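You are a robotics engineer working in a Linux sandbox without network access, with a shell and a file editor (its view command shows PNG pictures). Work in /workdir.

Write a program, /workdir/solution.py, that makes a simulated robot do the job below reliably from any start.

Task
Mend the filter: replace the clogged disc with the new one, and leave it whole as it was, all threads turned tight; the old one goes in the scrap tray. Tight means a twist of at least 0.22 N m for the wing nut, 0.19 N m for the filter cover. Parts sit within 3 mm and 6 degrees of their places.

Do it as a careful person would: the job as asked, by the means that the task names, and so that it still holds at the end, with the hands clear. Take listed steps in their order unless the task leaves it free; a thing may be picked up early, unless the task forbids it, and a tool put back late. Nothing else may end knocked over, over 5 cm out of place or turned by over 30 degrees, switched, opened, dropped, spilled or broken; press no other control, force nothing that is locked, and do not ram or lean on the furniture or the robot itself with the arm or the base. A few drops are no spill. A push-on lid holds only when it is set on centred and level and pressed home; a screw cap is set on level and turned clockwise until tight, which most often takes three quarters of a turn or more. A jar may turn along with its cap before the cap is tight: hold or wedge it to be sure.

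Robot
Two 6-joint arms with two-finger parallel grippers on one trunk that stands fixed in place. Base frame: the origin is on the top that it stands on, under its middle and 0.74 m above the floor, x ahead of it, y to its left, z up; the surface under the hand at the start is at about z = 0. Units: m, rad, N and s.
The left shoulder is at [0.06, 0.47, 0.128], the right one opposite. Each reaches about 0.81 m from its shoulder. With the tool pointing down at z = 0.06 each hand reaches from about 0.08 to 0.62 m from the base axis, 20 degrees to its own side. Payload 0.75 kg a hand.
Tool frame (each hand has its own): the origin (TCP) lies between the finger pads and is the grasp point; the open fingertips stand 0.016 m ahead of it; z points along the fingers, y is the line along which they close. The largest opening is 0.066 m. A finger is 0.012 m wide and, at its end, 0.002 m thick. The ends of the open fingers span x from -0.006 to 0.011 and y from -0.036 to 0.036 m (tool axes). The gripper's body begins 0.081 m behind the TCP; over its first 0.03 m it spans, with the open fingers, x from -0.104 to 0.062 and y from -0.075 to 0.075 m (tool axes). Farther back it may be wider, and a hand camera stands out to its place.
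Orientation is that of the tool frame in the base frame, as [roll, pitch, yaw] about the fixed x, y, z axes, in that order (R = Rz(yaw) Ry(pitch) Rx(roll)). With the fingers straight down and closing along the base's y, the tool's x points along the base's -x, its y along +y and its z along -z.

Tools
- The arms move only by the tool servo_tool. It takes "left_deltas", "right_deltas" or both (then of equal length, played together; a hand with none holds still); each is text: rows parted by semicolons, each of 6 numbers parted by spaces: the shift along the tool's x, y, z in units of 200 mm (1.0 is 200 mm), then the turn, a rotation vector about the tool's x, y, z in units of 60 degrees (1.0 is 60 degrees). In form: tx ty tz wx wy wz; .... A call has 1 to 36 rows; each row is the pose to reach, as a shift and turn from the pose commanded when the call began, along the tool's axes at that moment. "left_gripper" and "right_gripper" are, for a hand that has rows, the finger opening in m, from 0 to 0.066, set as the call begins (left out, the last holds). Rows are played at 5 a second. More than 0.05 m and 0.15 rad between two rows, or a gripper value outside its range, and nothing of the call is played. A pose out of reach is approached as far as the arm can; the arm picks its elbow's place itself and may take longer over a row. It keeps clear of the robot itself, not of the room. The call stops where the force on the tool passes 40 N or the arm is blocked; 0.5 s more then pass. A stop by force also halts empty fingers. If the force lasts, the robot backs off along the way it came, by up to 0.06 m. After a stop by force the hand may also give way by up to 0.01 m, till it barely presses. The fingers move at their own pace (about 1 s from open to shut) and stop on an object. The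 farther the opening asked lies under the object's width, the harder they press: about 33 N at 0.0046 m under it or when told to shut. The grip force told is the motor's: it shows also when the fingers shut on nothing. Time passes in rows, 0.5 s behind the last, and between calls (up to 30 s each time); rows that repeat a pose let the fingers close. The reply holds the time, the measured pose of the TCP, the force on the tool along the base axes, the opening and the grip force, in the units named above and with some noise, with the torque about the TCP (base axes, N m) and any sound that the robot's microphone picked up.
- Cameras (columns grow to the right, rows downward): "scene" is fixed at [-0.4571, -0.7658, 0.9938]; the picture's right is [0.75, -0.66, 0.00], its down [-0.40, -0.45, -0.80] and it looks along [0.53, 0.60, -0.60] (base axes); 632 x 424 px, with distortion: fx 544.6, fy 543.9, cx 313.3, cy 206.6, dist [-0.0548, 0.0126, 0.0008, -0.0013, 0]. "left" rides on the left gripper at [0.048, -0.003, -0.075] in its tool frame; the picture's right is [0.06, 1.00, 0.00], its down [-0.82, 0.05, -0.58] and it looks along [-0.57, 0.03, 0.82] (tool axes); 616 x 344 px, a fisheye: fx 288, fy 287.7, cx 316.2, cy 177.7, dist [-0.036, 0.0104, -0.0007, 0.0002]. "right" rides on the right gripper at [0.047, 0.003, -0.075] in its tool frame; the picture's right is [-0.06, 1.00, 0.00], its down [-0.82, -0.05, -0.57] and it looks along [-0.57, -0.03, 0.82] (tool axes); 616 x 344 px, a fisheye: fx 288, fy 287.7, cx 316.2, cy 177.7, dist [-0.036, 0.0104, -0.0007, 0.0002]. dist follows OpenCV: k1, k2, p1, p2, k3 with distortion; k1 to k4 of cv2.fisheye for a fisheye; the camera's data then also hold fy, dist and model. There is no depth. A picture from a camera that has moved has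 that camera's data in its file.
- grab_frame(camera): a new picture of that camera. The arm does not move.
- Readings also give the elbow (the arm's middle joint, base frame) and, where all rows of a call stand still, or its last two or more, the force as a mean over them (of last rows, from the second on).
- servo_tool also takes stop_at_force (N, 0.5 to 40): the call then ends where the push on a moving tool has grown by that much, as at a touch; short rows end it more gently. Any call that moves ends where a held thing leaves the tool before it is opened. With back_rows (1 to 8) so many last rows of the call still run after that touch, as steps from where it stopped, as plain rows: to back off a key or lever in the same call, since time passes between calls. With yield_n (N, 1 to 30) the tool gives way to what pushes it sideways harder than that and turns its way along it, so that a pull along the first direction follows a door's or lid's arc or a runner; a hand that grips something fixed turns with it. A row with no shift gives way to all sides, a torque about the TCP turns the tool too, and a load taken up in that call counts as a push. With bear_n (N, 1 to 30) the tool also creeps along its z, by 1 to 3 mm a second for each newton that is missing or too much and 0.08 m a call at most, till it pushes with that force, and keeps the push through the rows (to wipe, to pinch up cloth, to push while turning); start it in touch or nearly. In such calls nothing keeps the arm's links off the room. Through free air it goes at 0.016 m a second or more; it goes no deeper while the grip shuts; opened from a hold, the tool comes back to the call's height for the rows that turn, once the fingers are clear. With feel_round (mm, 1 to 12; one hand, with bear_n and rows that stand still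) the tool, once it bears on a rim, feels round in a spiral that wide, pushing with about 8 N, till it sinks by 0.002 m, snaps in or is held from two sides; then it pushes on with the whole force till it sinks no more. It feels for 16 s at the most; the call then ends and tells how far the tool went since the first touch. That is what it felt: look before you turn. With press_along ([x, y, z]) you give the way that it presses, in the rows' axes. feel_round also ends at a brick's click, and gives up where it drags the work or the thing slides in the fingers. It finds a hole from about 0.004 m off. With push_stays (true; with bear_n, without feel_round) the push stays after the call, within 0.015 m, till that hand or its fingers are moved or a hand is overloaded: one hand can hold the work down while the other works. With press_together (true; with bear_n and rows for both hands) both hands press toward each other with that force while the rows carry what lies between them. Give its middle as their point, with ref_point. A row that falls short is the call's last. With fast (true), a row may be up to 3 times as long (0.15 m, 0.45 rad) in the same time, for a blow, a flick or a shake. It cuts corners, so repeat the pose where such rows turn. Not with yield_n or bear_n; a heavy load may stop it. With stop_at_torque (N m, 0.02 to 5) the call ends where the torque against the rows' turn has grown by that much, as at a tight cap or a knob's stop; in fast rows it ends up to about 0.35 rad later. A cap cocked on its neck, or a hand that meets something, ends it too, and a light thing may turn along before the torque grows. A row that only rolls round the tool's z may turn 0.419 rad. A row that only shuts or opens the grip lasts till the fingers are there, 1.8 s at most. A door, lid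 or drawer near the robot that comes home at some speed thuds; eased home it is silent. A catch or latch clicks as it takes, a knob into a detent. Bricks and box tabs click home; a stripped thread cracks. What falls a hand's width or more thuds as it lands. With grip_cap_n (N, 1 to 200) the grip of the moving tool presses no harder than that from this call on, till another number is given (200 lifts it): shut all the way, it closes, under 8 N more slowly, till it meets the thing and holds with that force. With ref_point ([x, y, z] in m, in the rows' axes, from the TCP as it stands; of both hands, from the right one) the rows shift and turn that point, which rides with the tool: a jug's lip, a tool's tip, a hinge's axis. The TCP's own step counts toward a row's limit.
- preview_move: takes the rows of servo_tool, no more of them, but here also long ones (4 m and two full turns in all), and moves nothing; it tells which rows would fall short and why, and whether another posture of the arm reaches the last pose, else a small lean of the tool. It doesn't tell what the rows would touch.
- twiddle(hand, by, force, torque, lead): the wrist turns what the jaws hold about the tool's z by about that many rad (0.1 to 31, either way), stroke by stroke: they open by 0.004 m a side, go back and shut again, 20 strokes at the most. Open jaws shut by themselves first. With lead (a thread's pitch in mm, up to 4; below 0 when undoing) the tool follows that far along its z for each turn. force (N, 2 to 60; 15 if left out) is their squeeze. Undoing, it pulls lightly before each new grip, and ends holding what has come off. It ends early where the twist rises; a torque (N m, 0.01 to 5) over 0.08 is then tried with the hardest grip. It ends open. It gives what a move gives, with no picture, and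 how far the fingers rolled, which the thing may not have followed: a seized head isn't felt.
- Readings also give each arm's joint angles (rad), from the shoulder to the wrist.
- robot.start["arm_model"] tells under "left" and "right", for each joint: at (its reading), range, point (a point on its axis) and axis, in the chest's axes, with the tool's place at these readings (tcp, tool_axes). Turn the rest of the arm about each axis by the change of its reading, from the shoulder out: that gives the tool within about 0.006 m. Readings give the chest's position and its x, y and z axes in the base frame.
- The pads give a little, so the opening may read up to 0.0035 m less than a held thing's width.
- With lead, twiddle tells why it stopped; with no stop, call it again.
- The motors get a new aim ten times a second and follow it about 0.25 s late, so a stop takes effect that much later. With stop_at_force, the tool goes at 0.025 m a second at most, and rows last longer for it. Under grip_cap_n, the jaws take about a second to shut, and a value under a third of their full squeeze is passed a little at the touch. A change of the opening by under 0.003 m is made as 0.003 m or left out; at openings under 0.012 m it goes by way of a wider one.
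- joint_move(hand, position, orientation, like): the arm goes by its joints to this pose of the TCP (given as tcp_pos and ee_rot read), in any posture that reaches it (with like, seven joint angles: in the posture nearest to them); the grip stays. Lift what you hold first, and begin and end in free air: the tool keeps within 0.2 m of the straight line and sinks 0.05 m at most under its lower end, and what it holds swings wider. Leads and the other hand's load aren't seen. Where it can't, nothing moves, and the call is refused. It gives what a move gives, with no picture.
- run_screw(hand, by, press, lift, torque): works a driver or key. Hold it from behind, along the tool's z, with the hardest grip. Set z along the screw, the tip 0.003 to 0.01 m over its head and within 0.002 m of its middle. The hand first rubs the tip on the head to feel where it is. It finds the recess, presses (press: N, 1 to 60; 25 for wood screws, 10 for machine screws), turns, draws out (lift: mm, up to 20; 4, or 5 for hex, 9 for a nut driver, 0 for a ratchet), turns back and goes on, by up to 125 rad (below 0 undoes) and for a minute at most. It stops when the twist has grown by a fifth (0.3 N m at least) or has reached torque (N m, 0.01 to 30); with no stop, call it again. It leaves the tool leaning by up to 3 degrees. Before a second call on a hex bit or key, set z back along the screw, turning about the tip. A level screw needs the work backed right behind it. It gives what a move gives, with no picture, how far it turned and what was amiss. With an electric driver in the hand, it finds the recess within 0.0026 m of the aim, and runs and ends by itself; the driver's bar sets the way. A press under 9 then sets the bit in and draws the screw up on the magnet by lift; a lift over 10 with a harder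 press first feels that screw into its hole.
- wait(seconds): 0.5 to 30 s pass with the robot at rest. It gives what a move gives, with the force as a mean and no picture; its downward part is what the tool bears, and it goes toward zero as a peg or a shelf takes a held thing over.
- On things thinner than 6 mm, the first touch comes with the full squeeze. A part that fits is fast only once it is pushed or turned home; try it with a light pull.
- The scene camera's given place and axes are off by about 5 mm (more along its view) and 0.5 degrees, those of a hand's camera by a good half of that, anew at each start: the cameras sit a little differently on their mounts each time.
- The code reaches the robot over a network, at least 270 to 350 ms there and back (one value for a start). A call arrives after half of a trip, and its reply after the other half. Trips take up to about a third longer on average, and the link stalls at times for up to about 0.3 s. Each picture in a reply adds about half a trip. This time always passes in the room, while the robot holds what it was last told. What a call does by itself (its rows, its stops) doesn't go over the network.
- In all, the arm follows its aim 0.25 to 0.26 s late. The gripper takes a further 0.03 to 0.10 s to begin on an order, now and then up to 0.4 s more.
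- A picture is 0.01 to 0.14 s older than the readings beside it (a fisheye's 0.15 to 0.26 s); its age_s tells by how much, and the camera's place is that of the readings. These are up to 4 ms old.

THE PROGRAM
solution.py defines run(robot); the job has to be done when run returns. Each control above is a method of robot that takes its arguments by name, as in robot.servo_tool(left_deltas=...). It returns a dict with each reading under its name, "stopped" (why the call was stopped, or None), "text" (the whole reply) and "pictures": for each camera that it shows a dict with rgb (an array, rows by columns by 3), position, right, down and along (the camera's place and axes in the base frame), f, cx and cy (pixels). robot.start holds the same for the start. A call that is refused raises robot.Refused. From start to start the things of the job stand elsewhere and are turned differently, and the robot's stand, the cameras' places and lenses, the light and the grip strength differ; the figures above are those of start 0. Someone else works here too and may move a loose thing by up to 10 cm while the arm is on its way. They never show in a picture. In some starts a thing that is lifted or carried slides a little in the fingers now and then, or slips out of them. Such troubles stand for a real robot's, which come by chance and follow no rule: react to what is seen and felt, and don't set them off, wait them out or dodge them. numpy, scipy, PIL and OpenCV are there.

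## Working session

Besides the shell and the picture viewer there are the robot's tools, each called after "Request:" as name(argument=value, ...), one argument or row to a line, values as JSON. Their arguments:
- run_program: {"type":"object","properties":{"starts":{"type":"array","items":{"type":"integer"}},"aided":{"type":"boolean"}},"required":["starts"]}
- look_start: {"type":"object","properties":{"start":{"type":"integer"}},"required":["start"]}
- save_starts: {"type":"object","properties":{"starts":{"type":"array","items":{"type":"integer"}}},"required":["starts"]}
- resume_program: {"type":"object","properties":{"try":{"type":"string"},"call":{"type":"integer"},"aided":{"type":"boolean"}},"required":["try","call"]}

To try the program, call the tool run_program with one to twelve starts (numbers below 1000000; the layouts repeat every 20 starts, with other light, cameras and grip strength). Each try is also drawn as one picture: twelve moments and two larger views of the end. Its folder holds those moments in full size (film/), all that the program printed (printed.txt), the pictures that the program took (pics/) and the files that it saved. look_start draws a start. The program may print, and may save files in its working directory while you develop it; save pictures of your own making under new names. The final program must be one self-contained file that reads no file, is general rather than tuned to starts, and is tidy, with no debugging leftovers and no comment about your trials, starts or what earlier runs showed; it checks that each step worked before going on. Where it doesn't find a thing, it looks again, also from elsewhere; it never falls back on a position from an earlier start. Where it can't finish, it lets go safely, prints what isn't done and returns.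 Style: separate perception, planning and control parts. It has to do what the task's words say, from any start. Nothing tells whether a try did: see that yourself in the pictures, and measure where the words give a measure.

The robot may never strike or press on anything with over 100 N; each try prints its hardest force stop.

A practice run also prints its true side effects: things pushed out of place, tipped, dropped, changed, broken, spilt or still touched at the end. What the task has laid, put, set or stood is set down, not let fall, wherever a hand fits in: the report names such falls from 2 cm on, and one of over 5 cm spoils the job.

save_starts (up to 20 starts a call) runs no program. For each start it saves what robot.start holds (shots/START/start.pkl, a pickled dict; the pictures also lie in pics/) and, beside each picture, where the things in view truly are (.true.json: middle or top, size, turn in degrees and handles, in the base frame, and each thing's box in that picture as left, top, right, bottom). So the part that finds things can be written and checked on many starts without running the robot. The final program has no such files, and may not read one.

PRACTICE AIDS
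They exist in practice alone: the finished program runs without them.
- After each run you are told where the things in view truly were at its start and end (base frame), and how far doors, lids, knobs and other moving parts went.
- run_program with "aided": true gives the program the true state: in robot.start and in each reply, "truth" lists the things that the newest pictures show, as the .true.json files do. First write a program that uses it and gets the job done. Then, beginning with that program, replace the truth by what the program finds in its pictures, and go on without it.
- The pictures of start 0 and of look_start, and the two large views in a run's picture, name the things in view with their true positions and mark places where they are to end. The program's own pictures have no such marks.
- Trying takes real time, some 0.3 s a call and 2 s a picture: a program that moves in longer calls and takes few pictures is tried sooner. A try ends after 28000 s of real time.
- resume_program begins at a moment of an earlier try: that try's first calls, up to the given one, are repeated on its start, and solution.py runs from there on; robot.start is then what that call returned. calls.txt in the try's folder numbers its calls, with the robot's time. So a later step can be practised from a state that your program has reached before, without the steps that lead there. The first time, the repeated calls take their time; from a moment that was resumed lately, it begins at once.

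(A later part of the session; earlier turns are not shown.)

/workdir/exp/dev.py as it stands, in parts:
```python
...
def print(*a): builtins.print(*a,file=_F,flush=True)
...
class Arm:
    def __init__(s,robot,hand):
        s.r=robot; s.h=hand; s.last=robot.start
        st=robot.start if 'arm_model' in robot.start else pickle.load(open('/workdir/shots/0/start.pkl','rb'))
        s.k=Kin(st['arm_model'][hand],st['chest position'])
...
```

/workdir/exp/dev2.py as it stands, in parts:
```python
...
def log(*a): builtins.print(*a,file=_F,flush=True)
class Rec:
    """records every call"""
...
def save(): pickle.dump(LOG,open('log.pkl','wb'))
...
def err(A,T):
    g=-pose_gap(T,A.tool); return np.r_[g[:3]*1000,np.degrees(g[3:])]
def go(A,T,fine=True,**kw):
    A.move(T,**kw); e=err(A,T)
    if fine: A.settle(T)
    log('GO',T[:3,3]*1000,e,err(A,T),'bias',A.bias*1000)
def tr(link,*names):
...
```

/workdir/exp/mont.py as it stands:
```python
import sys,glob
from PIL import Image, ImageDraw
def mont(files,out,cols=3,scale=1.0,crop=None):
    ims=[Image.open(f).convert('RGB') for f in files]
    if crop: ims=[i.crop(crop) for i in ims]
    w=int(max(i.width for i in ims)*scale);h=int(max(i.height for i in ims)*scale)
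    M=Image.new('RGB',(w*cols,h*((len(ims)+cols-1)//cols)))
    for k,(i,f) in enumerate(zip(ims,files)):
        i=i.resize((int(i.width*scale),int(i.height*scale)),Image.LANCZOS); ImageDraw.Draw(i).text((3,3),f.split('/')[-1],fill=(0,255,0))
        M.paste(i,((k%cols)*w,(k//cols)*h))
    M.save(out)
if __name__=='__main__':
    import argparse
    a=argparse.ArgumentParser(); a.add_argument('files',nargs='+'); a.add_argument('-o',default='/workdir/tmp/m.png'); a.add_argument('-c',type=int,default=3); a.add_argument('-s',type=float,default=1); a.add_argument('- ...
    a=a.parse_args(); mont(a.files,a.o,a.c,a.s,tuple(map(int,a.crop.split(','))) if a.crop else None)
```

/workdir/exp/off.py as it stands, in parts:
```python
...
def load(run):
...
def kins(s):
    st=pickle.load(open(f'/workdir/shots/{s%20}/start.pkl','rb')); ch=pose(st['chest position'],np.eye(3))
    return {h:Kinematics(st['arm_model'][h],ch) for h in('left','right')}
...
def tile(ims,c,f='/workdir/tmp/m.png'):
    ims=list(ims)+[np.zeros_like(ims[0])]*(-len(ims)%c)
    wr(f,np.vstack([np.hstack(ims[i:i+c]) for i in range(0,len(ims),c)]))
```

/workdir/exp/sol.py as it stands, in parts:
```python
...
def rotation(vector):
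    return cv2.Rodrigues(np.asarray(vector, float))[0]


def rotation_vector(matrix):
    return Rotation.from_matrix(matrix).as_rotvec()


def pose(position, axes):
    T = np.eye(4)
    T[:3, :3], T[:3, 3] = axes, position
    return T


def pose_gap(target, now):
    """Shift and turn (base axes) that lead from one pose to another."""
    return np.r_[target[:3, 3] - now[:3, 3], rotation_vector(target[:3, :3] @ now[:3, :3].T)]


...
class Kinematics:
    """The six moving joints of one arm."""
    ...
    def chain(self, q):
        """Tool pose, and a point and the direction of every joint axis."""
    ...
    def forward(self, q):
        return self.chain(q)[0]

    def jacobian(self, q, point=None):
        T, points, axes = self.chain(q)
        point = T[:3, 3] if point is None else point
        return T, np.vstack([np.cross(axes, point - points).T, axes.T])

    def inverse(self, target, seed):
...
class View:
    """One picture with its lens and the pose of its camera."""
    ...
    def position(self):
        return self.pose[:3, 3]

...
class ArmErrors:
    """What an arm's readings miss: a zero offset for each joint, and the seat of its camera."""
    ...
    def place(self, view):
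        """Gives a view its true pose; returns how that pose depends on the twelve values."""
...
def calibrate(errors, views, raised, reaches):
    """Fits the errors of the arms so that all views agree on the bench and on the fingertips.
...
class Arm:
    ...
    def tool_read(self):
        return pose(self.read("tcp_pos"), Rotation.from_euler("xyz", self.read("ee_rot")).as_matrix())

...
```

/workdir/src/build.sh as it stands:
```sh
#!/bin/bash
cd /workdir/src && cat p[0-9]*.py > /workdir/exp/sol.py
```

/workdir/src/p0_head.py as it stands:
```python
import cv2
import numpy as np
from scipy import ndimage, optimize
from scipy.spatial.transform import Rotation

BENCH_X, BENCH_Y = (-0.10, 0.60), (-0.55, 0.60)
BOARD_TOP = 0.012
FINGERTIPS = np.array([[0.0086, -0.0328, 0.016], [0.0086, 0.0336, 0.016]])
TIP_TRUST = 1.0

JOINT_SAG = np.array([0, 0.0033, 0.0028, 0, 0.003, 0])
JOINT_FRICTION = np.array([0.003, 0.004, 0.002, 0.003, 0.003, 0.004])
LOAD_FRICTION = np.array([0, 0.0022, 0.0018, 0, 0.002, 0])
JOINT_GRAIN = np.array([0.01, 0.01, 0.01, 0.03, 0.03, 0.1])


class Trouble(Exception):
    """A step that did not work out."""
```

```bash
cd /workdir/exp; cat ../runs/004_start15/solution.py; cat > t.py <<'E'
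from off import *
from sol import Arm
for s in (2,6,15):
    L=pickle.load(open(f'/workdir/runs/004_start{s}/log.pkl','rb')); K=kins(s); n=0
    for i,(tag,h,kw,r) in enumerate(L):
        if tag=='joint_move' and n<7:
            n+=1
            T=pose(kw['position'],Rotation.from_euler('xyz',kw['orientation']).as_matrix()); q=np.array(r[h+'_joint angles'])[Kinematics.JOINTS]
            a=K[h].inverse(T,q); print(s,h[0],np.array(kw['position']),(a-q)*1000,r['t'])
E
python3 t.py
```

```text
import sys; sys.path.insert(0,'/workdir/exp')
from dev import *
def run(robot):
  try:
    L=Arm(robot,'left'); R=Arm(robot,'right')
    f=np.array(truth(robot.start,'filter cover')[0]['centre']); f[2]=0
    R.move(R.pose([0.2,-0.33,0.3])); 
    def go(A,p,tilt=0,roll=0):
        T=A.pose(np.array(p),tilt,roll); 
        for i in range(3):
            A.move(T,step=0.04,rstep=0.14)
            e=A.err(T)
            if np.abs(e).max()<10: break
        r=A.call('wait',seconds=0.6); A.grab(); print(A.err(T))
    L.last=R.last
    go(L,[0.2,0.25,0.3])
    go(L,f+[0,0.05,0.26],0,0)
    for r in [50,100,150,75,0,-50,-100,-150,-75]:
        go(L,f+[0,0.04,0.25],0,r)
    go(L,f+[0,0.0,0.26],20,0)
    go(L,f+[0,0.0,0.33],30,0)
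    go(L,f+[-0.05,0.1,0.25],-10,0)
    go(L,[0.15,0.2,0.22],0,0)
    go(L,[0.15,0.2,0.12],0,0)
    go(L,[0.15,0.2,0.06],0,0)
    go(L,[0.15,0.2,0.08],30,0)
    go(L,[0.22,0.3,0.15],0,-40)
    go(L,[0.2,0.28,0.2],0,60)
    go(L,[0.17,0.25,0.25],25,150)
    go(L,[0.17,0.25,0.25],0,100)
    go(L,[0.2,0.33,0.3],0,0)
    R.last=L.last
    go(R,[0.2,-0.25,0.28])
    go(R,[0.2,-0.15,0.26],0,-50)
    go(R,[0.2,-0.15,0.26],0,50)
    go(R,[0.2,-0.15,0.26],0,120)
    go(R,[0.15,-0.15,0.15],0,0)
    go(R,[0.15,-0.15,0.12],25,0)
    go(R,[0.2,-0.1,0.25],25,0)
    go(R,[0.22,-0.3,0.12],0,0)
    R.grab('scene')
  finally: save()
```

```bash
cd /workdir/exp; cat > t.py <<'E'
from off import *
np.set_printoptions(precision=1)
def pose_at(K,point,tilt=0,roll=0):
    facing=np.arctan2(*(np.asarray(point)[:2]-K.shoulder[:2])[::-1])
    return pose(point,rotation([0,0,facing])@rotation([0,-tilt,0])@np.diag([-1.0,1,-1])@rotation([0,0,roll]))
for s in [2,6,15]:
    V=[v for v in load(f'004_start{s}') if v.hand!='scene']; K=kins(s); E={h:ArmErrors(K[h]) for h in K}
    f=[t for c in V for t in c.truth if t['name']=='filter cover'][0]['centre']
    raised=lambda P:(np.abs(P[...,0]-f[0])<0.055)&(np.abs(P[...,1]-f[1])<0.13)
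    W=[v for v in V if v.tool_read[2,3]>0.22]
    t=time.time(); r=calibrate(E,W,raised,(25,8,3)); print(s,len(W),r,time.time()-t)
    cal=pickle.load(open(f'../tmp/cal{s}.pkl','rb'))
    for h,P in (('left',[.24,.05,.18]),('left',[.15,.25,.02]),('right',[.24,.0,.1])):
        q=K[h].inverse(pose_at(K[h],P),[v for v in V if v.hand==h][0].joints)
        g=pose_gap(K[h].forward(q+cal[h][:6]),K[h].forward(q+E[h].joints)); print('  ',h,g[:3]*1000,np.degrees(g[3:]),(cal[h][6:9]-E[h].values[6:9])*1000,np.degrees(cal[h][9:]-E[h].values[9:]))
E
python3 t.py
```

```text
2 22 0.0005060864530159979 22.542805433273315
   left [ 0.8  0.6 -0.7] [0.1 0.1 0.2] [-0.1 -0.2  0.1] [-0. -0.  0.]
   left [ 0.2  0.8 -0.5] [0.1 0.1 0.2] [-0.1 -0.2  0.1] [-0. -0.  0.]
   right [-0.2  0.3 -1.5] [ 0.1 -0.2  0.2] [-0.2 -0.1 -0.2] [-0.1  0.   0. ]
6 22 0.0004854591328700192 21.132723093032837
   left [-1.3 -0.5  0.1] [-0.   0.  -0.1] [-0.1 -0.1  0.1] [-0.  -0.   0.1]
   left [-0.8 -0.2  0. ] [-0.  0. -0.] [-0.1 -0.1  0.1] [-0.  -0.   0.1]
   right [-0.7 -0.6  1.3] [-0.   0.2 -0.2] [0.1 0.1 0.3] [ 0. -0. -0.]
15 22 0.00035971686067377124 22.758275508880615
   left [ 0.8  0.4 -0.2] [ 0.  -0.   0.1] [-0.2 -0.   0. ] [-0. -0.  0.]
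   left [ 0.4  0.3 -0.1] [ 0.  -0.   0.1] [-0.2 -0.   0. ] [-0. -0.  0.]
   right [ 0.4  0.4 -1. ] [ 0.  -0.1  0.1] [-0.2  0.2 -0.1] [0. 0. 0.]
```

```bash
cd /workdir; cat > src/p6_arm.py <<'E'
# ----------------------------------------------------------------------------
# Control: one arm
# ----------------------------------------------------------------------------

class Link:
    """The robot, and its latest readings."""

    def __init__(self, robot):
        self.robot = robot
        self.reading = robot.start

    def call(self, name, **arguments):
        try:
            reply = getattr(self.robot, name)(**arguments)
        except self.robot.Refused as refusal:
            raise Trouble(f"{name} was refused: {refusal}") from None
        if "left_tcp_pos" in reply:
            self.reading = reply
        return reply


class Drag:
    """How far the soft joints trail their aims, by sag and by friction; refined with every free move."""

    SAG = np.array([0, 0.0033, 0.0028, 0, 0.003, 0])
    FRICTION = np.array([0.003, 0.004, 0.002, 0.003, 0.003, 0.004])
    LOAD_FRICTION = np.array([0, 0.0018, 0.0015, 0, 0.002, 0])

    def __init__(self, kinematics):
        self.kinematics = kinematics
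        self.extra = np.zeros((6, 2))
        self.spread = np.tile(np.eye(2) * 0.004 ** 2, (6, 1, 1))

    def lead(self, q, way):
        """How far each joint's aim has to lie ahead of it to move it the given way (-1, 0, 1)."""
        T, points, axes = self.kinematics.chain(q)
        weights = [((points[1] + points[2]) / 2, 7.8), ((points[2] + points[4]) / 2, 6.9),
                   (T[:3, 3] - 0.12 * T[:3, 2], 8.8)]
        load = np.zeros(6)
        for joint, first in ((1, 0), (2, 1), (4, 2)):
            load[joint] = sum(np.cross(p - points[joint], [0, 0, -w]) @ axes[joint] for p, w in weights[first:])
        friction = np.maximum(self.FRICTION + self.LOAD_FRICTION * np.abs(load) + self.extra[:, 1], 0)
        return self.extra[:, 0] - self.SAG * load + way * friction

    def doubt(self, sag, friction=0.0):
        self.spread += np.diag([sag, friction]) ** 2

    def learn(self, way, miss):
        for joint in np.nonzero(way)[0]:
            slope = np.array([1, way[joint]])
            gain = self.spread[joint] @ slope / (slope @ self.spread[joint] @ slope + 0.001 ** 2)
            self.extra[joint] += gain * np.clip(miss[joint], -0.03, 0.03)
            self.spread[joint] -= np.outer(gain, slope @ self.spread[joint])


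class Arm:
    """Moves a hand to true poses: it allows for the joints' offsets, sag and friction."""

    STILL = 0.0012
    GRAIN = np.array([0.01, 0.01, 0.01, 0.03, 0.03, 0.1])

    def __init__(self, link, hand):
        start = link.robot.start
        self.link, self.hand = link, hand
        self.kinematics = Kinematics(start["arm_model"][hand],
                                     pose(start["chest position"], np.array(start["chest axes"]).T))
        self.errors = ArmErrors(self.kinematics)
        self.drag = Drag(self.kinematics)
        self.aim, self.anchored = self.joints, False

    # -- readings

    def read(self, name):
        return self.link.reading[f"{self.hand}_{name}"]

    @property
    def tool_read(self):
        return pose(self.read("tcp_pos"), Rotation.from_euler("xyz", self.read("ee_rot")).as_matrix())

    @property
    def joints(self):
        """The joint readings, sharpened by the finer reading of the tool's position."""
        q = np.array(self.read("joint angles"))[Kinematics.JOINTS]
        T, J = self.kinematics.jacobian(q)
        trust = np.array([5, 5, 5, 0.4, 0.4, 0.4])
        A = J * trust[:, None]
        return q + np.linalg.solve(A.T @ A + np.eye(6), A.T @ (pose_gap(self.tool_read, T) * trust))

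    @property
    def tool(self):
        return self.kinematics.forward(self.joints + self.errors.joints)

    @property
    def width(self):
        return self.read("grip_width")

    @property
    def twist(self):
        """The torque about the vertical that the wrist's motor reports."""
        return self.read("moment")[2]

    def look(self):
        """A picture of the hand's camera, taken at rest and placed at its true pose."""
        for _ in range(3):
            before = self.tool_read[:3, 3]
            self.link.call("wait", seconds=0.5)
            if np.linalg.norm(self.tool_read[:3, 3] - before) < 0.002:
                break
        view = View(self.link.call("grab_frame", camera=self.hand)["pictures"][self.hand])
        view.hand, view.joints, view.tool_read, view.width = self.hand, self.joints, self.tool_read, self.width
        self.errors.place(view)
        return view

    # -- poses

    def bearing(self, point):
        return np.arctan2(*(np.asarray(point)[:2] - self.kinematics.shoulder[:2])[::-1])

    def pose_at(self, point, tilt=0.0, roll=0.0, facing=None):
        """The tool at a point: fingers down, leaning by `tilt` toward `facing` (away from the shoulder)."""
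        facing = self.bearing(point) if facing is None else facing
        axes = rotation([0, 0, facing]) @ rotation([0, -tilt, 0]) @ np.diag([-1.0, 1, -1]) @ rotation([0, 0, roll])
        return pose(point, axes)

    def solve(self, target, seed=None):
        """Joint readings at which the tool truly has this pose, or None."""
        seed = self.joints if seed is None else seed
        q = self.kinematics.inverse(target, seed + self.errors.joints)
        return None if q is None else q - self.errors.joints

    # -- motion

    def anchor(self):
        """Sets the commanded pose, from which all rows count, to a known value. For free air only."""
        aim = self.joints + self.drag.lead(self.joints, 0)
        T = self.kinematics.forward(aim)
        self.link.call("joint_move", hand=self.hand, position=T[:3, 3].tolist(), like=self.read("joint angles"),
                       orientation=Rotation.from_matrix(T[:3, :3]).as_euler("xyz").tolist())
        self.aim, self.anchored = aim, True

    def play(self, aims, **options):
        """Plays joint aims as rows of one call."""
        base = np.linalg.inv(self.kinematics.forward(self.aim))
        steps = [base @ self.kinematics.forward(aim) for aim in aims]
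        rows = [np.r_[T[:3, 3] / 0.2, rotation_vector(T[:3, :3]) / (np.pi / 3)] for T in steps]
        options[f"{self.hand}_deltas"] = "; ".join(" ".join(f"{v:.5f}" for v in row) for row in rows)
        reply = self.link.call("servo_tool", **options)
        self.aim = aims[-1]
        if reply["stopped"]:
            self.aim, self.anchored = self.joints, False
            self.drag.doubt(0.005)
        return reply

    def drive(self, path, learn=True, **options):
        """Leads the joints along a path of joint readings."""
        start = q = self.joints
        aim, way, aims = self.aim, np.zeros(6), []
        for goal in path:
            moving = np.abs(goal - q) > self.STILL
            way = np.where(moving, np.sign(goal - q), way)
            q = np.where(moving, goal, q)
            aim = np.where(way != 0, q + self.drag.lead(q, way), aim)
            aims.append(aim)
        for first in range(0, len(aims), 36):
            reply = self.play(aims[first:first + 36], **options)
            if reply["stopped"]:
                return reply
        travel = min(np.abs(q - start)[:5].max(), 0.5)
        self.drag.doubt(0.0005 + 0.006 * travel, 0.0003 + 0.003 * travel)
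        if learn:
            self.drag.learn(way, q - self.joints)
        return reply

    def line(self, target, step=0.025, turn=0.1):
        """Joint path along which the tool goes straight to the target."""
        start = self.tool
        gap = pose_gap(target, start)
        count = int(max(1, np.ceil(np.linalg.norm(gap[:3]) / step), np.ceil(np.linalg.norm(gap[3:]) / turn)))
        path, q = [], self.joints
        for part in np.arange(1, count + 1) / count:
            q = self.solve(pose(start[:3, 3] + gap[:3] * part, rotation(gap[3:] * part) @ start[:3, :3]), q)
            if q is None:
                raise Trouble("out of reach")
            path.append(q)
        return path

    def move(self, target, step=0.025, turn=0.1, **options):
        path = self.line(target, step, turn)
        return self.drive(path + path[-1:], **options)

    def settle(self, target, tolerance=0.0007, tries=5):
        """Closes in on a pose; the light wrist joints take up what the heavy ones leave over."""
        for _ in range(tries):
            q = self.joints
            T, J = self.kinematics.jacobian(q + self.errors.joints)
            gap = pose_gap(target, T)
            allowed = np.array([tolerance, tolerance, 2 * tolerance, 0.012, 0.012, 0.03])
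            if np.all(np.abs(gap) < allowed):
                return True
            A = J / allowed[:, None]
            change = np.linalg.solve(A.T @ A + np.diag(self.GRAIN ** -2.0), A.T @ (gap / allowed))
            self.drive([q + change] * 2)
        return False

    def spin(self, roll, rise=0.0, turn=0.135, **options):
        """Turns the last joint to the given reading while the tool rises by so much."""
        start, tool = self.joints, self.tool
        tool[2, 3] += rise
        end = np.r_[self.solve(tool)[:5], roll]
        count = int(np.ceil(abs(roll - start[5]) / turn)) + 1
        return self.drive([start + (end - start) * part for part in np.r_[np.linspace(0, 1, count + 1)[1:], 1]], **options)

    def grip(self, width, **options):
        options[f"{self.hand}_gripper"] = width
        return self.play([self.aim], **options)


E
sed -i '/^JOINT_\|^LOAD_FRICTION/d' src/p0_head.py; src/build.sh
sed -i "s/'bias',A.bias\*1000/'x',A.drag.extra[:,0]*1000,A.drag.extra[:,1]*1000/" exp/dev2.py
cat > solution.py <<'E'
import sys; sys.path.insert(0,'/workdir/exp')
from dev2 import *
SURVEY=[(0.22,0.33,0.30,0,0,-50),(0.20,0.22,0.30,0,0,0),(0.22,0.13,0.29,0,0,70),(0.22,0.13,0.29,0,0,150),(0.2,0.2,0.30,20,90,90),(0.22,0.02,0.30,22,0,0),
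 (0.22,0.13,0.29,0,0,-70),(0.22,0.13,0.29,0,0,-150),(0.22,0.03,0.30,22,0,-165),(0.2,0.2,0.30,20,-90,-165),(0.2,0.3,0.30,0,0,-100)]
def run(robot):
  try:
    link=Link(Rec(robot)); L,R=Arm(link,'left'),Arm(link,'right')
    for A,s in((R,-1),(L,1)):
        T=A.tool; A.anchor(); log('anchor',err(A,T))
        go(A,A.pose_at([0.22,0.33*s,0.30]),False)
    for A,s in((L,1),(R,-1)):
        for x,y,z,t,fa,ro in SURVEY:
            p=[x,y*s,z]; T=A.pose_at(p,rad(t),rad(ro*s),A.bearing(p)+rad(fa*s))
            go(A,T,False,step=0.035,turn=0.12); A.look()
        go(A,A.pose_at([0.22,0.33*s,0.30]),step=0.035,turn=0.12)
    link.call('grab_frame',camera='scene')
  finally: save()
E
cd exp; cat > t.py <<'E'
from off import *
import sys; sys.path.insert(0,'/workdir')
src=open('/workdir/solution.py').read(); exec(src[src.index('SURVEY='):src.index('def run')])
rad=np.radians
class R: 
    start=pickle.load(open('/workdir/shots/0/start.pkl','rb'))
A=Arm(Link(R),'left'); q=A.joints
for x,y,z,t,fa,ro in SURVEY:
    p=[x,y,z]; T=A.pose_at(p,rad(t),rad(ro),A.bearing(p)+rad(fa)); 
    q=A.solve(T,np.r_[q[:3],0,1.5,-rad(ro-fa)]); print(q, (q>A.kinematics.limits[:,0]).all() and (q<A.kinematics.limits[:,1]).all())
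print(A.kinematics.limits.T)
E
python3 t.py
```

```text
[ 0.72 -0.45  1.77  0.    1.83  0.87] True
[ 1.06 -0.22  1.57 -0.    1.79 -0.  ] True
[ 1.13  0.08  1.26 -0.    1.8  -1.22] True
[ 1.13  0.08  1.26 -0.    1.8  -2.62] True
[ 1.31 -0.14  1.53 -0.35  1.82  0.14] True
[ 1.23  0.18  1.15 -0.    1.43 -0.  ] True
[1.13 0.08 1.26 0.   1.8  1.22] True
[1.13 0.08 1.26 0.   1.8  2.62] True
[1.22 0.14 1.2  0.   1.42 2.88] True
[ 0.87 -0.14  1.53  0.35  1.82  1.16] True
[ 0.88 -0.43  1.75  0.    1.82  1.74] True
[[-3.05 -1.82  0.03 -3.05 -1.83 -3.05]
 [ 3.05  1.22  3.11  3.05  2.2   3.05]]
```

Request:
run_program(
  starts=[0,1,3,4,5,7,8,9,10,11,12,13],
  aided=true,
)

```text
start 0: the program ran to its end; ended at 136 s after 76 calls; force stops 0; side effects: none; picture: runs/013_start0/film.png
truly, at the start (base frame, m): disc middle [0.1, -0.039, 0.007], turned 150.0 degrees; yellow disc middle [0.29, 0.0, 0.087], turned -90.0 degrees; blue disc middle [0.29, 0.0, 0.101], turned -90.0 degrees; yellow disc middle [0.29, 0.0, 0.115], turned -90.0 degrees; blue disc middle [0.29, 0.0, 0.129], turned -90.0 degrees; pressure ring middle [0.29, 0.0, 0.142], turned -90.0 degrees; wing nut middle [0.29, 0.0, 0.158], turned -90.0 degrees; filter cover middle [0.29, 0.0, 0.124], turned -90.0 degrees; clogged disc middle [0.29, 0.0, 0.073], turned -90.0 degrees; scrap tray top [0.316, -0.2, 0.004], turned -78.0 degrees; scrap tray middle [0.316, -0.2, 0.013], turned -78.0 degrees; leaflet middle [0.561, -0.08, 0.133], turned -95.0 degrees
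truly, at the end (base frame, m): disc middle [0.1, -0.039, 0.007], turned 150.0 degrees; yellow disc middle [0.29, 0.0, 0.087], turned -90.0 degrees; blue disc middle [0.29, 0.0, 0.101], turned -90.0 degrees; yellow disc middle [0.29, 0.0, 0.115], turned -90.0 degrees; blue disc middle [0.29, 0.0, 0.129], turned -90.0 degrees; pressure ring middle [0.29, 0.0, 0.142], turned -90.0 degrees; wing nut middle [0.29, 0.0, 0.158], turned -90.0 degrees; filter cover middle [0.29, 0.0, 0.124], turned -90.0 degrees; clogged disc middle [0.29, 0.0, 0.073], turned -90.0 degrees; scrap tray top [0.316, -0.2, 0.004], turned -78.0 degrees; scrap tray middle [0.316, -0.2, 0.013], turned -78.0 degrees; thumb nut middle [0.245, 0.65, 0.009], turned -90.0 degrees

start 1: the program ran to its end; ended at 133 s after 76 calls; force stops 0; side effects: none; picture: runs/013_start1/film.png
truly, at the start (base frame, m): disc middle [0.104, -0.178, 0.007], turned 176.0 degrees; yellow disc middle [0.24, 0.05, 0.087], turned -90.0 degrees; blue disc middle [0.24, 0.05, 0.101], turned -90.0 degrees; yellow disc middle [0.24, 0.05, 0.115], turned -90.0 degrees; blue disc middle [0.24, 0.05, 0.129], turned -90.0 degrees; pressure ring middle [0.24, 0.05, 0.142], turned -90.0 degrees; wing nut middle [0.24, 0.05, 0.158], turned -90.0 degrees; filter cover middle [0.24, 0.05, 0.124], turned -90.0 degrees; clogged disc middle [0.24, 0.05, 0.073], turned -90.0 degrees; scrap tray top [0.31, -0.22, 0.004], turned -90.0 degrees; scrap tray middle [0.31, -0.22, 0.013], turned -90.0 degrees; drilled log middle [0.275, 0.745, 0.036], turned -90.0 degrees; thumb nut middle [0.195, 0.7, 0.009], turned -90.0 degrees; drilled log middle [0.355, 0.745, 0.036], turned -90.0 degrees; leaflet middle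 [0.532, 0.046, 0.133], turned -83.0 degrees; thumb nut middle [0.195, 0.76, 0.009], turned -90.0 degrees
truly, at the end (base frame, m): disc middle [0.104, -0.178, 0.007], turned 176.0 degrees; yellow disc middle [0.24, 0.05, 0.087], turned -90.0 degrees; blue disc middle [0.24, 0.05, 0.101], turned -90.0 degrees; yellow disc middle [0.24, 0.05, 0.115], turned -90.0 degrees; blue disc middle [0.24, 0.05, 0.129], turned -90.0 degrees; pressure ring middle [0.24, 0.05, 0.142], turned -90.0 degrees; wing nut middle [0.24, 0.05, 0.158], turned -90.0 degrees; filter cover middle [0.24, 0.05, 0.124], turned -90.0 degrees; clogged disc middle [0.24, 0.05, 0.073], turned -90.0 degrees; scrap tray top [0.31, -0.22, 0.004], turned -90.0 degrees; scrap tray middle [0.31, -0.22, 0.013], turned -90.0 degrees

start 3: the program ran to its end; ended at 132 s after 74 calls; force stops 0; side effects: none; picture: runs/013_start3/film.png
truly, at the start (base frame, m): disc middle [0.216, -0.162, 0.007], turned 117.0 degrees; yellow disc middle [0.29, 0.0, 0.087], turned -90.0 degrees; blue disc middle [0.29, 0.0, 0.101], turned -90.0 degrees; yellow disc middle [0.29, 0.0, 0.115], turned -90.0 degrees; blue disc middle [0.29, 0.0, 0.129], turned -90.0 degrees; pressure ring middle [0.29, 0.0, 0.142], turned -90.0 degrees; wing nut middle [0.29, 0.0, 0.158], turned -90.0 degrees; filter cover middle [0.29, 0.0, 0.124], turned -90.0 degrees; clogged disc middle [0.29, 0.0, 0.073], turned -90.0 degrees; scrap tray top [0.36, -0.27, 0.004], turned -90.0 degrees; scrap tray middle [0.36, -0.27, 0.013], turned -90.0 degrees; thumb nut middle [0.245, 0.65, 0.009], turned -90.0 degrees; drilled log middle [0.325, 0.695, 0.036], turned -90.0 degrees; drilled log middle [0.405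, 0.695, 0.036], turned -90.0 degrees; thumb nut middle [0.245, 0.71, 0.009], turned -90.0 degrees; leaflet middle [0.589, -0.104, 0.133], turned -99.0 degrees
truly, at the end (base frame, m): disc middle [0.216, -0.162, 0.007], turned 117.0 degrees; yellow disc middle [0.29, 0.0, 0.087], turned -90.0 degrees; blue disc middle [0.29, 0.0, 0.101], turned -90.0 degrees; yellow disc middle [0.29, 0.0, 0.115], turned -90.0 degrees; blue disc middle [0.29, 0.0, 0.129], turned -90.0 degrees; pressure ring middle [0.29, 0.0, 0.142], turned -90.0 degrees; wing nut middle [0.29, 0.0, 0.158], turned -90.0 degrees; filter cover middle [0.29, 0.0, 0.124], turned -90.0 degrees; clogged disc middle [0.29, 0.0, 0.073], turned -90.0 degrees; scrap tray top [0.36, -0.27, 0.004], turned -90.0 degrees; scrap tray middle [0.36, -0.27, 0.013], turned -90.0 degrees; thumb nut middle [0.245, 0.65, 0.009], turned -90.0 degrees

start 4: the program ran to its end; ended at 138 s after 77 calls; force stops 0; side effects: none; picture: runs/013_start4/film.png
truly, at the start (base frame, m): disc middle [0.23, -0.07, 0.007], turned 99.0 degrees; yellow disc middle [0.14, 0.05, 0.087], turned -90.0 degrees; blue disc middle [0.14, 0.05, 0.101], turned -90.0 degrees; yellow disc middle [0.14, 0.05, 0.115], turned -90.0 degrees; blue disc middle [0.14, 0.05, 0.129], turned -90.0 degrees; pressure ring middle [0.14, 0.05, 0.142], turned -90.0 degrees; wing nut middle [0.14, 0.05, 0.158], turned -90.0 degrees; filter cover middle [0.14, 0.05, 0.124], turned -90.0 degrees; clogged disc middle [0.14, 0.05, 0.073], turned -90.0 degrees; scrap tray top [0.21, -0.22, 0.004], turned -90.0 degrees; leaflet middle [0.422, 0.13, 0.133], turned -103.0 degrees; scrap tray middle [0.21, -0.22, 0.013],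 turned -90.0 degrees
truly, at the end (base frame, m): disc middle [0.23, -0.07, 0.007], turned 99.0 degrees; yellow disc middle [0.14, 0.05, 0.087], turned -90.0 degrees; blue disc middle [0.14, 0.05, 0.101], turned -90.0 degrees; yellow disc middle [0.14, 0.05, 0.115], turned -90.0 degrees; blue disc middle [0.14, 0.05, 0.129], turned -90.0 degrees; pressure ring middle [0.14, 0.05, 0.142], turned -90.0 degrees; wing nut middle [0.14, 0.05, 0.158], turned -90.0 degrees; filter cover middle [0.14, 0.05, 0.124], turned -90.0 degrees; clogged disc middle [0.14, 0.05, 0.073], turned -90.0 degrees; scrap tray top [0.21, -0.22, 0.004], turned -90.0 degrees; scrap tray middle [0.21, -0.22, 0.013], turned -90.0 degrees; leaflet middle [0.422, 0.13, 0.133], turned -103.0 degrees

start 5: the program ran to its end; ended at 137 s after 79 calls; force stops 0; side effects: none; picture: runs/013_start5/film.png
truly, at the start (base frame, m): disc middle [0.331, -0.064, 0.007], turned 113.0 degrees; yellow disc middle [0.24, 0.0, 0.087], turned -90.0 degrees; blue disc middle [0.24, 0.0, 0.101], turned -90.0 degrees; yellow disc middle [0.24, 0.0, 0.115], turned -90.0 degrees; blue disc middle [0.24, 0.0, 0.129], turned -90.0 degrees; pressure ring middle [0.24, 0.0, 0.142], turned -90.0 degrees; wing nut middle [0.24, 0.0, 0.158], turned -90.0 degrees; filter cover middle [0.24, 0.0, 0.124], turned -90.0 degrees; clogged disc middle [0.24, 0.0, 0.073], turned -90.0 degrees; scrap tray top [0.214, -0.192, 0.004], turned 9.0 degrees; leaflet middle [0.478, -0.108, 0.133], turned -91.0 degrees; scrap tray middle [0.214, -0.192, 0.013], turned 9.0 degrees
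truly, at the end (base frame, m): disc middle [0.331, -0.064, 0.007], turned 113.0 degrees; yellow disc middle [0.24, 0.0, 0.087], turned -90.0 degrees; blue disc middle [0.24, 0.0, 0.101], turned -90.0 degrees; yellow disc middle [0.24, 0.0, 0.115], turned -90.0 degrees; blue disc middle [0.24, 0.0, 0.129], turned -90.0 degrees; pressure ring middle [0.24, 0.0, 0.142], turned -90.0 degrees; wing nut middle [0.24, 0.0, 0.158], turned -90.0 degrees; filter cover middle [0.24, 0.0, 0.124], turned -90.0 degrees; clogged disc middle [0.24, 0.0, 0.073], turned -90.0 degrees; scrap tray top [0.214, -0.192, 0.004], turned 9.0 degrees; scrap tray middle [0.214, -0.192, 0.013], turned 9.0 degrees; leaflet middle [0.478, -0.108, 0.133], turned -91.0 degrees

start 7: the program ran to its end; ended at 135 s after 76 calls; force stops 0; side effects: none; picture: runs/013_start7/film.png
truly, at the start (base frame, m): disc middle [0.067, 0.111, 0.007], turned 65.0 degrees; yellow disc middle [0.19, 0.05, 0.087], turned -90.0 degrees; blue disc middle [0.19, 0.05, 0.101], turned -90.0 degrees; yellow disc middle [0.19, 0.05, 0.115], turned -90.0 degrees; blue disc middle [0.19, 0.05, 0.129], turned -90.0 degrees; pressure ring middle [0.19, 0.05, 0.142], turned -90.0 degrees; wing nut middle [0.19, 0.05, 0.158], turned -90.0 degrees; filter cover middle [0.19, 0.05, 0.124], turned -90.0 degrees; clogged disc middle [0.19, 0.05, 0.073], turned -90.0 degrees; scrap tray top [0.26, -0.22, 0.004], turned -90.0 degrees; leaflet middle [0.392, 0.121, 0.133], turned -92.0 degrees; scrap tray middle [0.26, -0.22, 0.013], turned -90.0 degrees
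truly, at the end (base frame, m): disc middle [0.067, 0.111, 0.007], turned 65.0 degrees; yellow disc middle [0.19, 0.05, 0.087], turned -90.0 degrees; blue disc middle [0.19, 0.05, 0.101], turned -90.0 degrees; yellow disc middle [0.19, 0.05, 0.115], turned -90.0 degrees; blue disc middle [0.19, 0.05, 0.129], turned -90.0 degrees; pressure ring middle [0.19, 0.05, 0.142], turned -90.0 degrees; wing nut middle [0.19, 0.05, 0.158], turned -90.0 degrees; filter cover middle [0.19, 0.05, 0.124], turned -90.0 degrees; clogged disc middle [0.19, 0.05, 0.073], turned -90.0 degrees; scrap tray top [0.26, -0.22, 0.004], turned -90.0 degrees; scrap tray middle [0.26, -0.22, 0.013], turned -90.0 degrees; leaflet middle [0.392, 0.121, 0.133], turned -92.0 degrees

start 8: the program ran to its end; ended at 127 s after 75 calls; force stops 0; side effects: none; picture: runs/013_start8/film.png
truly, at the start (base frame, m): disc middle [0.13, -0.249, 0.007], turned 29.0 degrees; yellow disc middle [0.19, 0.0, 0.087], turned -90.0 degrees; blue disc middle [0.19, 0.0, 0.101], turned -90.0 degrees; yellow disc middle [0.19, 0.0, 0.115], turned -90.0 degrees; blue disc middle [0.19, 0.0, 0.129], turned -90.0 degrees; pressure ring middle [0.19, 0.0, 0.142], turned -90.0 degrees; wing nut middle [0.19, 0.0, 0.158], turned -90.0 degrees; filter cover middle [0.19, 0.0, 0.124], turned -90.0 degrees; clogged disc middle [0.19, 0.0, 0.073], turned -90.0 degrees; scrap tray top [0.26, -0.27, 0.004], turned -90.0 degrees; drilled log middle [0.305, 0.695, 0.036], turned -90.0 degrees; scrap tray middle [0.26, -0.27, 0.013], turned -90.0 degrees; drilled log middle [0.225, 0.695, 0.036], turned -90.0 degrees; thumb nut middle [0.145, 0.65, 0.009], turned -90.0 degrees; thick bamboo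 tube middle [0.232, 0.777, 0.041], turned -90.0 degrees; thumb nut middle [0.145, 0.71, 0.009], turned -90.0 degrees
truly, at the end (base frame, m): disc middle [0.13, -0.249, 0.007], turned 29.0 degrees; yellow disc middle [0.19, 0.0, 0.087], turned -90.0 degrees; blue disc middle [0.19, 0.0, 0.101], turned -90.0 degrees; yellow disc middle [0.19, 0.0, 0.115], turned -90.0 degrees; blue disc middle [0.19, 0.0, 0.129], turned -90.0 degrees; pressure ring middle [0.19, 0.0, 0.142], turned -90.0 degrees; wing nut middle [0.19, 0.0, 0.158], turned -90.0 degrees; filter cover middle [0.19, 0.0, 0.124], turned -90.0 degrees; clogged disc middle [0.19, 0.0, 0.073], turned -90.0 degrees; scrap tray top [0.26, -0.27, 0.004], turned -90.0 degrees; scrap tray middle [0.26, -0.27, 0.013], turned -90.0 degrees; leaflet middle [0.429, 0.084, 0.133], turned -103.0 degrees

start 9: the program ran to its end; ended at 137 s after 76 calls; force stops 0; side effects: none; picture: runs/013_start9/film.png
truly, at the start (base frame, m): disc middle [0.318, -0.097, 0.007], turned -32.0 degrees; yellow disc middle [0.24, 0.05, 0.087], turned -90.0 degrees; blue disc middle [0.24, 0.05, 0.101], turned -90.0 degrees; yellow disc middle [0.24, 0.05, 0.115], turned -90.0 degrees; blue disc middle [0.24, 0.05, 0.129], turned -90.0 degrees; pressure ring middle [0.24, 0.05, 0.142], turned -90.0 degrees; wing nut middle [0.24, 0.05, 0.158], turned -90.0 degrees; filter cover middle [0.24, 0.05, 0.124], turned -90.0 degrees; clogged disc middle [0.24, 0.05, 0.073], turned -90.0 degrees; scrap tray top [0.31, -0.22, 0.004], turned -90.0 degrees; leaflet middle [0.466, 0.177, 0.133], turned -80.0 degrees; scrap tray middle [0.31, -0.22, 0.013], turned -90.0 degrees
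truly, at the end (base frame, m): disc middle [0.318, -0.097, 0.007], turned -32.0 degrees; yellow disc middle [0.24, 0.05, 0.087], turned -90.0 degrees; blue disc middle [0.24, 0.05, 0.101], turned -90.0 degrees; yellow disc middle [0.24, 0.05, 0.115], turned -90.0 degrees; blue disc middle [0.24, 0.05, 0.129], turned -90.0 degrees; pressure ring middle [0.24, 0.05, 0.142], turned -90.0 degrees; wing nut middle [0.24, 0.05, 0.158], turned -90.0 degrees; filter cover middle [0.24, 0.05, 0.124], turned -90.0 degrees; clogged disc middle [0.24, 0.05, 0.073], turned -90.0 degrees; scrap tray top [0.31, -0.22, 0.004], turned -90.0 degrees; scrap tray middle [0.31, -0.22, 0.013], turned -90.0 degrees; leaflet middle [0.466, 0.177, 0.133], turned -80.0 degrees

start 10: the program ran to its end; ended at 135 s after 78 calls; force stops 0; side effects: none; picture: runs/013_start10/film.png
truly, at the start (base frame, m): disc middle [0.19, -0.136, 0.007], turned 116.0 degrees; yellow disc middle [0.24, 0.05, 0.087], turned -90.0 degrees; blue disc middle [0.24, 0.05, 0.101], turned -90.0 degrees; yellow disc middle [0.24, 0.05, 0.115], turned -90.0 degrees; blue disc middle [0.24, 0.05, 0.129], turned -90.0 degrees; pressure ring middle [0.24, 0.05, 0.142], turned -90.0 degrees; wing nut middle [0.24, 0.05, 0.158], turned -90.0 degrees; filter cover middle [0.24, 0.05, 0.124], turned -90.0 degrees; clogged disc middle [0.24, 0.05, 0.073], turned -90.0 degrees; scrap tray top [0.31, -0.22, 0.004], turned -90.0 degrees; scrap tray middle [0.31, -0.22, 0.013], turned -90.0 degrees; leaflet middle [0.527, -0.021, 0.133], turned -79.0 degrees; drilled log middle [0.275, 0.745, 0.036], turned -90.0 degrees; thumb nut middle [0.195, 0.7, 0.009], turned -90.0 degrees; drilled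 log middle [0.355, 0.745, 0.036], turned -90.0 degrees; thumb nut middle [0.195, 0.76, 0.009], turned -90.0 degrees
truly, at the end (base frame, m): disc middle [0.19, -0.136, 0.007], turned 116.0 degrees; yellow disc middle [0.24, 0.05, 0.087], turned -90.0 degrees; blue disc middle [0.24, 0.05, 0.101], turned -90.0 degrees; yellow disc middle [0.24, 0.05, 0.115], turned -90.0 degrees; blue disc middle [0.24, 0.05, 0.129], turned -90.0 degrees; pressure ring middle [0.24, 0.05, 0.142], turned -90.0 degrees; wing nut middle [0.24, 0.05, 0.158], turned -90.0 degrees; filter cover middle [0.24, 0.05, 0.124], turned -90.0 degrees; clogged disc middle [0.24, 0.05, 0.073], turned -90.0 degrees; scrap tray top [0.31, -0.22, 0.004], turned -90.0 degrees; scrap tray middle [0.31, -0.22, 0.013], turned -90.0 degrees

start 11: the program ran to its end; ended at 139 s after 77 calls; force stops 0; side effects: none; picture: runs/013_start11/film.png
truly, at the start (base frame, m): disc middle [0.109, -0.004, 0.007], turned 49.0 degrees; yellow disc middle [0.24, 0.05, 0.087], turned -90.0 degrees; blue disc middle [0.24, 0.05, 0.101], turned -90.0 degrees; yellow disc middle [0.24, 0.05, 0.115], turned -90.0 degrees; blue disc middle [0.24, 0.05, 0.129], turned -90.0 degrees; pressure ring middle [0.24, 0.05, 0.142], turned -90.0 degrees; wing nut middle [0.24, 0.05, 0.158], turned -90.0 degrees; filter cover middle [0.24, 0.05, 0.124], turned -90.0 degrees; clogged disc middle [0.24, 0.05, 0.073], turned -90.0 degrees; scrap tray top [0.31, -0.22, 0.004], turned -90.0 degrees; leaflet middle [0.467, 0.174, 0.133], turned -82.0 degrees; scrap tray middle [0.31, -0.22, 0.013], turned -90.0 degrees
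truly, at the end (base frame, m): disc middle [0.109, -0.004, 0.007], turned 49.0 degrees; yellow disc middle [0.24, 0.05, 0.087], turned -90.0 degrees; blue disc middle [0.24, 0.05, 0.101], turned -90.0 degrees; yellow disc middle [0.24, 0.05, 0.115], turned -90.0 degrees; blue disc middle [0.24, 0.05, 0.129], turned -90.0 degrees; pressure ring middle [0.24, 0.05, 0.142], turned -90.0 degrees; wing nut middle [0.24, 0.05, 0.158], turned -90.0 degrees; filter cover middle [0.24, 0.05, 0.124], turned -90.0 degrees; clogged disc middle [0.24, 0.05, 0.073], turned -90.0 degrees; scrap tray top [0.31, -0.22, 0.004], turned -90.0 degrees; scrap tray middle [0.31, -0.22, 0.013], turned -90.0 degrees; leaflet middle [0.467, 0.174, 0.133], turned -82.0 degrees

start 12: the program ran to its end; ended at 132 s after 76 calls; force stops 0; side effects: none; picture: runs/013_start12/film.png
truly, at the start (base frame, m): disc middle [0.112, 0.093, 0.007], turned 100.0 degrees; yellow disc middle [0.24, 0.05, 0.087], turned -90.0 degrees; blue disc middle [0.24, 0.05, 0.101], turned -90.0 degrees; yellow disc middle [0.24, 0.05, 0.115], turned -90.0 degrees; blue disc middle [0.24, 0.05, 0.129], turned -90.0 degrees; pressure ring middle [0.24, 0.05, 0.142], turned -90.0 degrees; wing nut middle [0.24, 0.05, 0.158], turned -90.0 degrees; filter cover middle [0.24, 0.05, 0.124], turned -90.0 degrees; clogged disc middle [0.24, 0.05, 0.073], turned -90.0 degrees; scrap tray top [0.31, -0.22, 0.004], turned -90.0 degrees; scrap tray middle [0.31, -0.22, 0.013], turned -90.0 degrees; leaflet middle [0.562, 0.187, 0.133], turned -90.0 degrees
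truly, at the end (base frame, m): disc middle [0.112, 0.093, 0.007], turned 100.0 degrees; yellow disc middle [0.24, 0.05, 0.087], turned -90.0 degrees; blue disc middle [0.24, 0.05, 0.101], turned -90.0 degrees; yellow disc middle [0.24, 0.05, 0.115], turned -90.0 degrees; blue disc middle [0.24, 0.05, 0.129], turned -90.0 degrees; pressure ring middle [0.24, 0.05, 0.142], turned -90.0 degrees; wing nut middle [0.24, 0.05, 0.158], turned -90.0 degrees; filter cover middle [0.24, 0.05, 0.124], turned -90.0 degrees; clogged disc middle [0.24, 0.05, 0.073], turned -90.0 degrees; scrap tray top [0.31, -0.22, 0.004], turned -90.0 degrees; scrap tray middle [0.31, -0.22, 0.013], turned -90.0 degrees; leaflet middle [0.562, 0.187, 0.133], turned -90.0 degrees

start 13: the program ran to its end; ended at 128 s after 75 calls; force stops 0; side effects: none; picture: runs/013_start13/film.png
truly, at the start (base frame, m): disc middle [0.098, -0.19, 0.007], turned 172.0 degrees; yellow disc middle [0.24, 0.05, 0.087], turned -90.0 degrees; blue disc middle [0.24, 0.05, 0.101], turned -90.0 degrees; yellow disc middle [0.24, 0.05, 0.115], turned -90.0 degrees; blue disc middle [0.24, 0.05, 0.129], turned -90.0 degrees; pressure ring middle [0.24, 0.05, 0.142], turned -90.0 degrees; wing nut middle [0.24, 0.05, 0.158], turned -90.0 degrees; filter cover middle [0.24, 0.05, 0.124], turned -90.0 degrees; clogged disc middle [0.24, 0.05, 0.073], turned -90.0 degrees; scrap tray top [0.31, -0.22, 0.004], turned -90.0 degrees; scrap tray middle [0.31, -0.22, 0.013], turned -90.0 degrees; leaflet middle [0.518, -0.058, 0.133], turned -100.0 degrees; drilled log middle [0.275, 0.745, 0.036], turned -90.0 degrees; thumb nut middle [0.195, 0.7, 0.009], turned -90.0 degrees; drilled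 log middle [0.355, 0.745, 0.036], turned -90.0 degrees; thumb nut middle [0.195, 0.76, 0.009], turned -90.0 degrees
truly, at the end (base frame, m): disc middle [0.098, -0.19, 0.007], turned 172.0 degrees; yellow disc middle [0.24, 0.05, 0.087], turned -90.0 degrees; blue disc middle [0.24, 0.05, 0.101], turned -90.0 degrees; yellow disc middle [0.24, 0.05, 0.115], turned -90.0 degrees; blue disc middle [0.24, 0.05, 0.129], turned -90.0 degrees; pressure ring middle [0.24, 0.05, 0.142], turned -90.0 degrees; wing nut middle [0.24, 0.05, 0.158], turned -90.0 degrees; filter cover middle [0.24, 0.05, 0.124], turned -90.0 degrees; clogged disc middle [0.24, 0.05, 0.073], turned -90.0 degrees; scrap tray top [0.31, -0.22, 0.004], turned -90.0 degrees; scrap tray middle [0.31, -0.22, 0.013], turned -90.0 degrees
```

```bash
cd /workdir; grep -v "^  #" runs/013_start7/trace.txt | cut -c1-170 | head -18; grep -h "stopped" runs/013*/trace.txt | cut -c1-300; python3 exp/mont.py $(ls runs/013_start7/pics/*.png | grep -v 000_ ) -c 5 -s 0.52
```

```text
anchor [-0.3 -1.   1.7 -0.1 -0.1 -0. ]
GO [ 220. -330.  300.] [ 0.6  1.2  0.   0.1  0.1 -0.2] [ 0.6  1.2  0.   0.1  0.1 -0.2] x [-0.2 -2.3  1.7 -1.4  0.5 -2.4] [ 0.1  1.5  1.2 -1.   0.3  1.6]
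anchor [ 0.1  0.1  0.   0.  -0.1  0. ]
GO [220. 330. 300.] [ 0.6 -1.9  0.4 -0.1 -0.  -0. ] [ 0.6 -1.9  0.4 -0.1 -0.  -0. ] x [-2.  -2.8  2.9 -1.   0.8 -2.3] [ 1.4  1.9  2.  -0.7  0.5  1.6]
GO [220. 330. 300.] [-0.7  1.  -0.8  0.1  0.2 -0.1] [-0.7  1.  -0.8  0.1  0.2 -0.1] x [-0.6 -1.7  1.4 -1.   0.8  0. ] [ 0.6  1.3  1.1 -0.7  0.5  3.8]
GO [200. 220. 300.] [ 0.3  0.2  1.4 -0.1 -0.2 -0.3] [ 0.3  0.2  1.4 -0.1 -0.2 -0.3] x [-0.8 -0.9  3.1  0.5  0.8  4.2] [ 0.4  1.9 -0.4 -2.   0.6  2.4]
GO [220. 130. 290.] [ 0.7  1.  -0.4  0.1  0.1  0.2] [ 0.7  1.  -0.4  0.1  0.1  0.2] x [ 1.2 -0.4  1.5  0.2  0.4  3.9] [ 1.1  2.   0.1 -2.2  0.3  2.5]
GO [220. 130. 290.] [-0.6 -1.5  0.8 -0.1 -0.  -0.3] [-0.6 -1.5  0.8 -0.1 -0.  -0.3] x [-0.2 -0.4  4.6  0.2 -0.1  5. ] [ 0.6  2.  -0.9 -2.2  0.7  2.2]
GO [200. 200. 300.] [-1.3 -0.6 -0.7  0.  -0.   0.1] [-1.3 -0.6 -0.7  0.  -0.   0.1] x [-4.  -1.3  3.8  0.1 -0.6  0.6] [-0.4  1.8 -0.7 -2.1  0.5 -0.4]
GO [220.  20. 300.] [ 3.   1.1  1.2  0.2 -0.3  0.4] [ 3.   1.1  1.2  0.2 -0.3  0.4] x [-1.8 -2.7  8.9  4.4 -4.5  0.1] [-1.9  1.4 -2.1  0.   2.3 -0.1]
GO [220. 130. 290.] [-1.6  0.2 -0.3 -0.3  0.1  0.1] [-1.6  0.2 -0.3 -0.3  0.1  0.1] x [-2.8  0.6  4.1  1.7 -0.6 -2.4] [-1.6 -0.9 -5.5 -0.7  4.3 -1.5]
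GO [220. 130. 290.] [ 0.7  2.  -0.5  0.5  0.4 -0.2] [ 0.7  2.  -0.5  0.5  0.4 -0.2] x [-0.4 -0.1  4.5  0.6 -4.4  0.9] [-2.3 -1.6 -5.9  0.3  2.6  0.1]
GO [220.  30. 300.] [ 1.4 -0.9 -0.1 -0.4 -0.3  0.4] [ 1.4 -0.9 -0.1 -0.4 -0.3  0.4] x [-0.4  1.2  0.9  4.2  3.2 -3.5] [-2.3 -1.2 -4.8 -0.8 -1.3 -1.1]
GO [200. 200. 300.] [ 0.1 -1.9  2.1 -0.3 -0.2 -0.3] [ 0.1 -1.9  2.1 -0.3 -0.2 -0.3] x [-2.4 -1.1  8.   3.   2.  -2.4] [-1.3 -0.1 -1.4 -0.5 -1.9 -1.8]
GO [200. 300. 300.] [ 1.5 -1.3 -1.5 -0.   0.2 -0.1] [ 1.5 -1.3 -1.5 -0.   0.2 -0.1] x [-0.1 -5.3  7.6  1.3  5.8  0.4] [-0.1  1.1 -1.6 -0.1 -0.8 -0.2]
GO [220. 330. 300.] [-1.1  1.5 -0.4  0.4  0.3  0.1] [-0.4  0.2 -0.6 -0.1  0.2 -0.1] x [ 0.6 -4.5  4.5  2.7 -0.8  1.3] [ 0.3  0.9 -0.6 -0.6  0.1 -0.6]
GO [ 220. -330.  300.] [ 0.6 -0.3 -0.8 -0.2  0.1 -0.1] [ 0.6 -0.3 -0.8 -0.2  0.1 -0.1] x [-0.2 -2.8  1.4 -0.5  0.5 -2.1] [ 0.1  1.9  1.  -1.9  0.3  2. ]
GO [ 200. -220.  300.] [-0.4 -1.   0.9  0.3 -0.3  0.3] [-0.4 -1.   0.9  0.3 -0.3  0.3] x [-0.7  1.2 -0.8  0.7  3.1  0.6] [-0.4  5.2  2.9 -1.4 -1.8  1.1]
```

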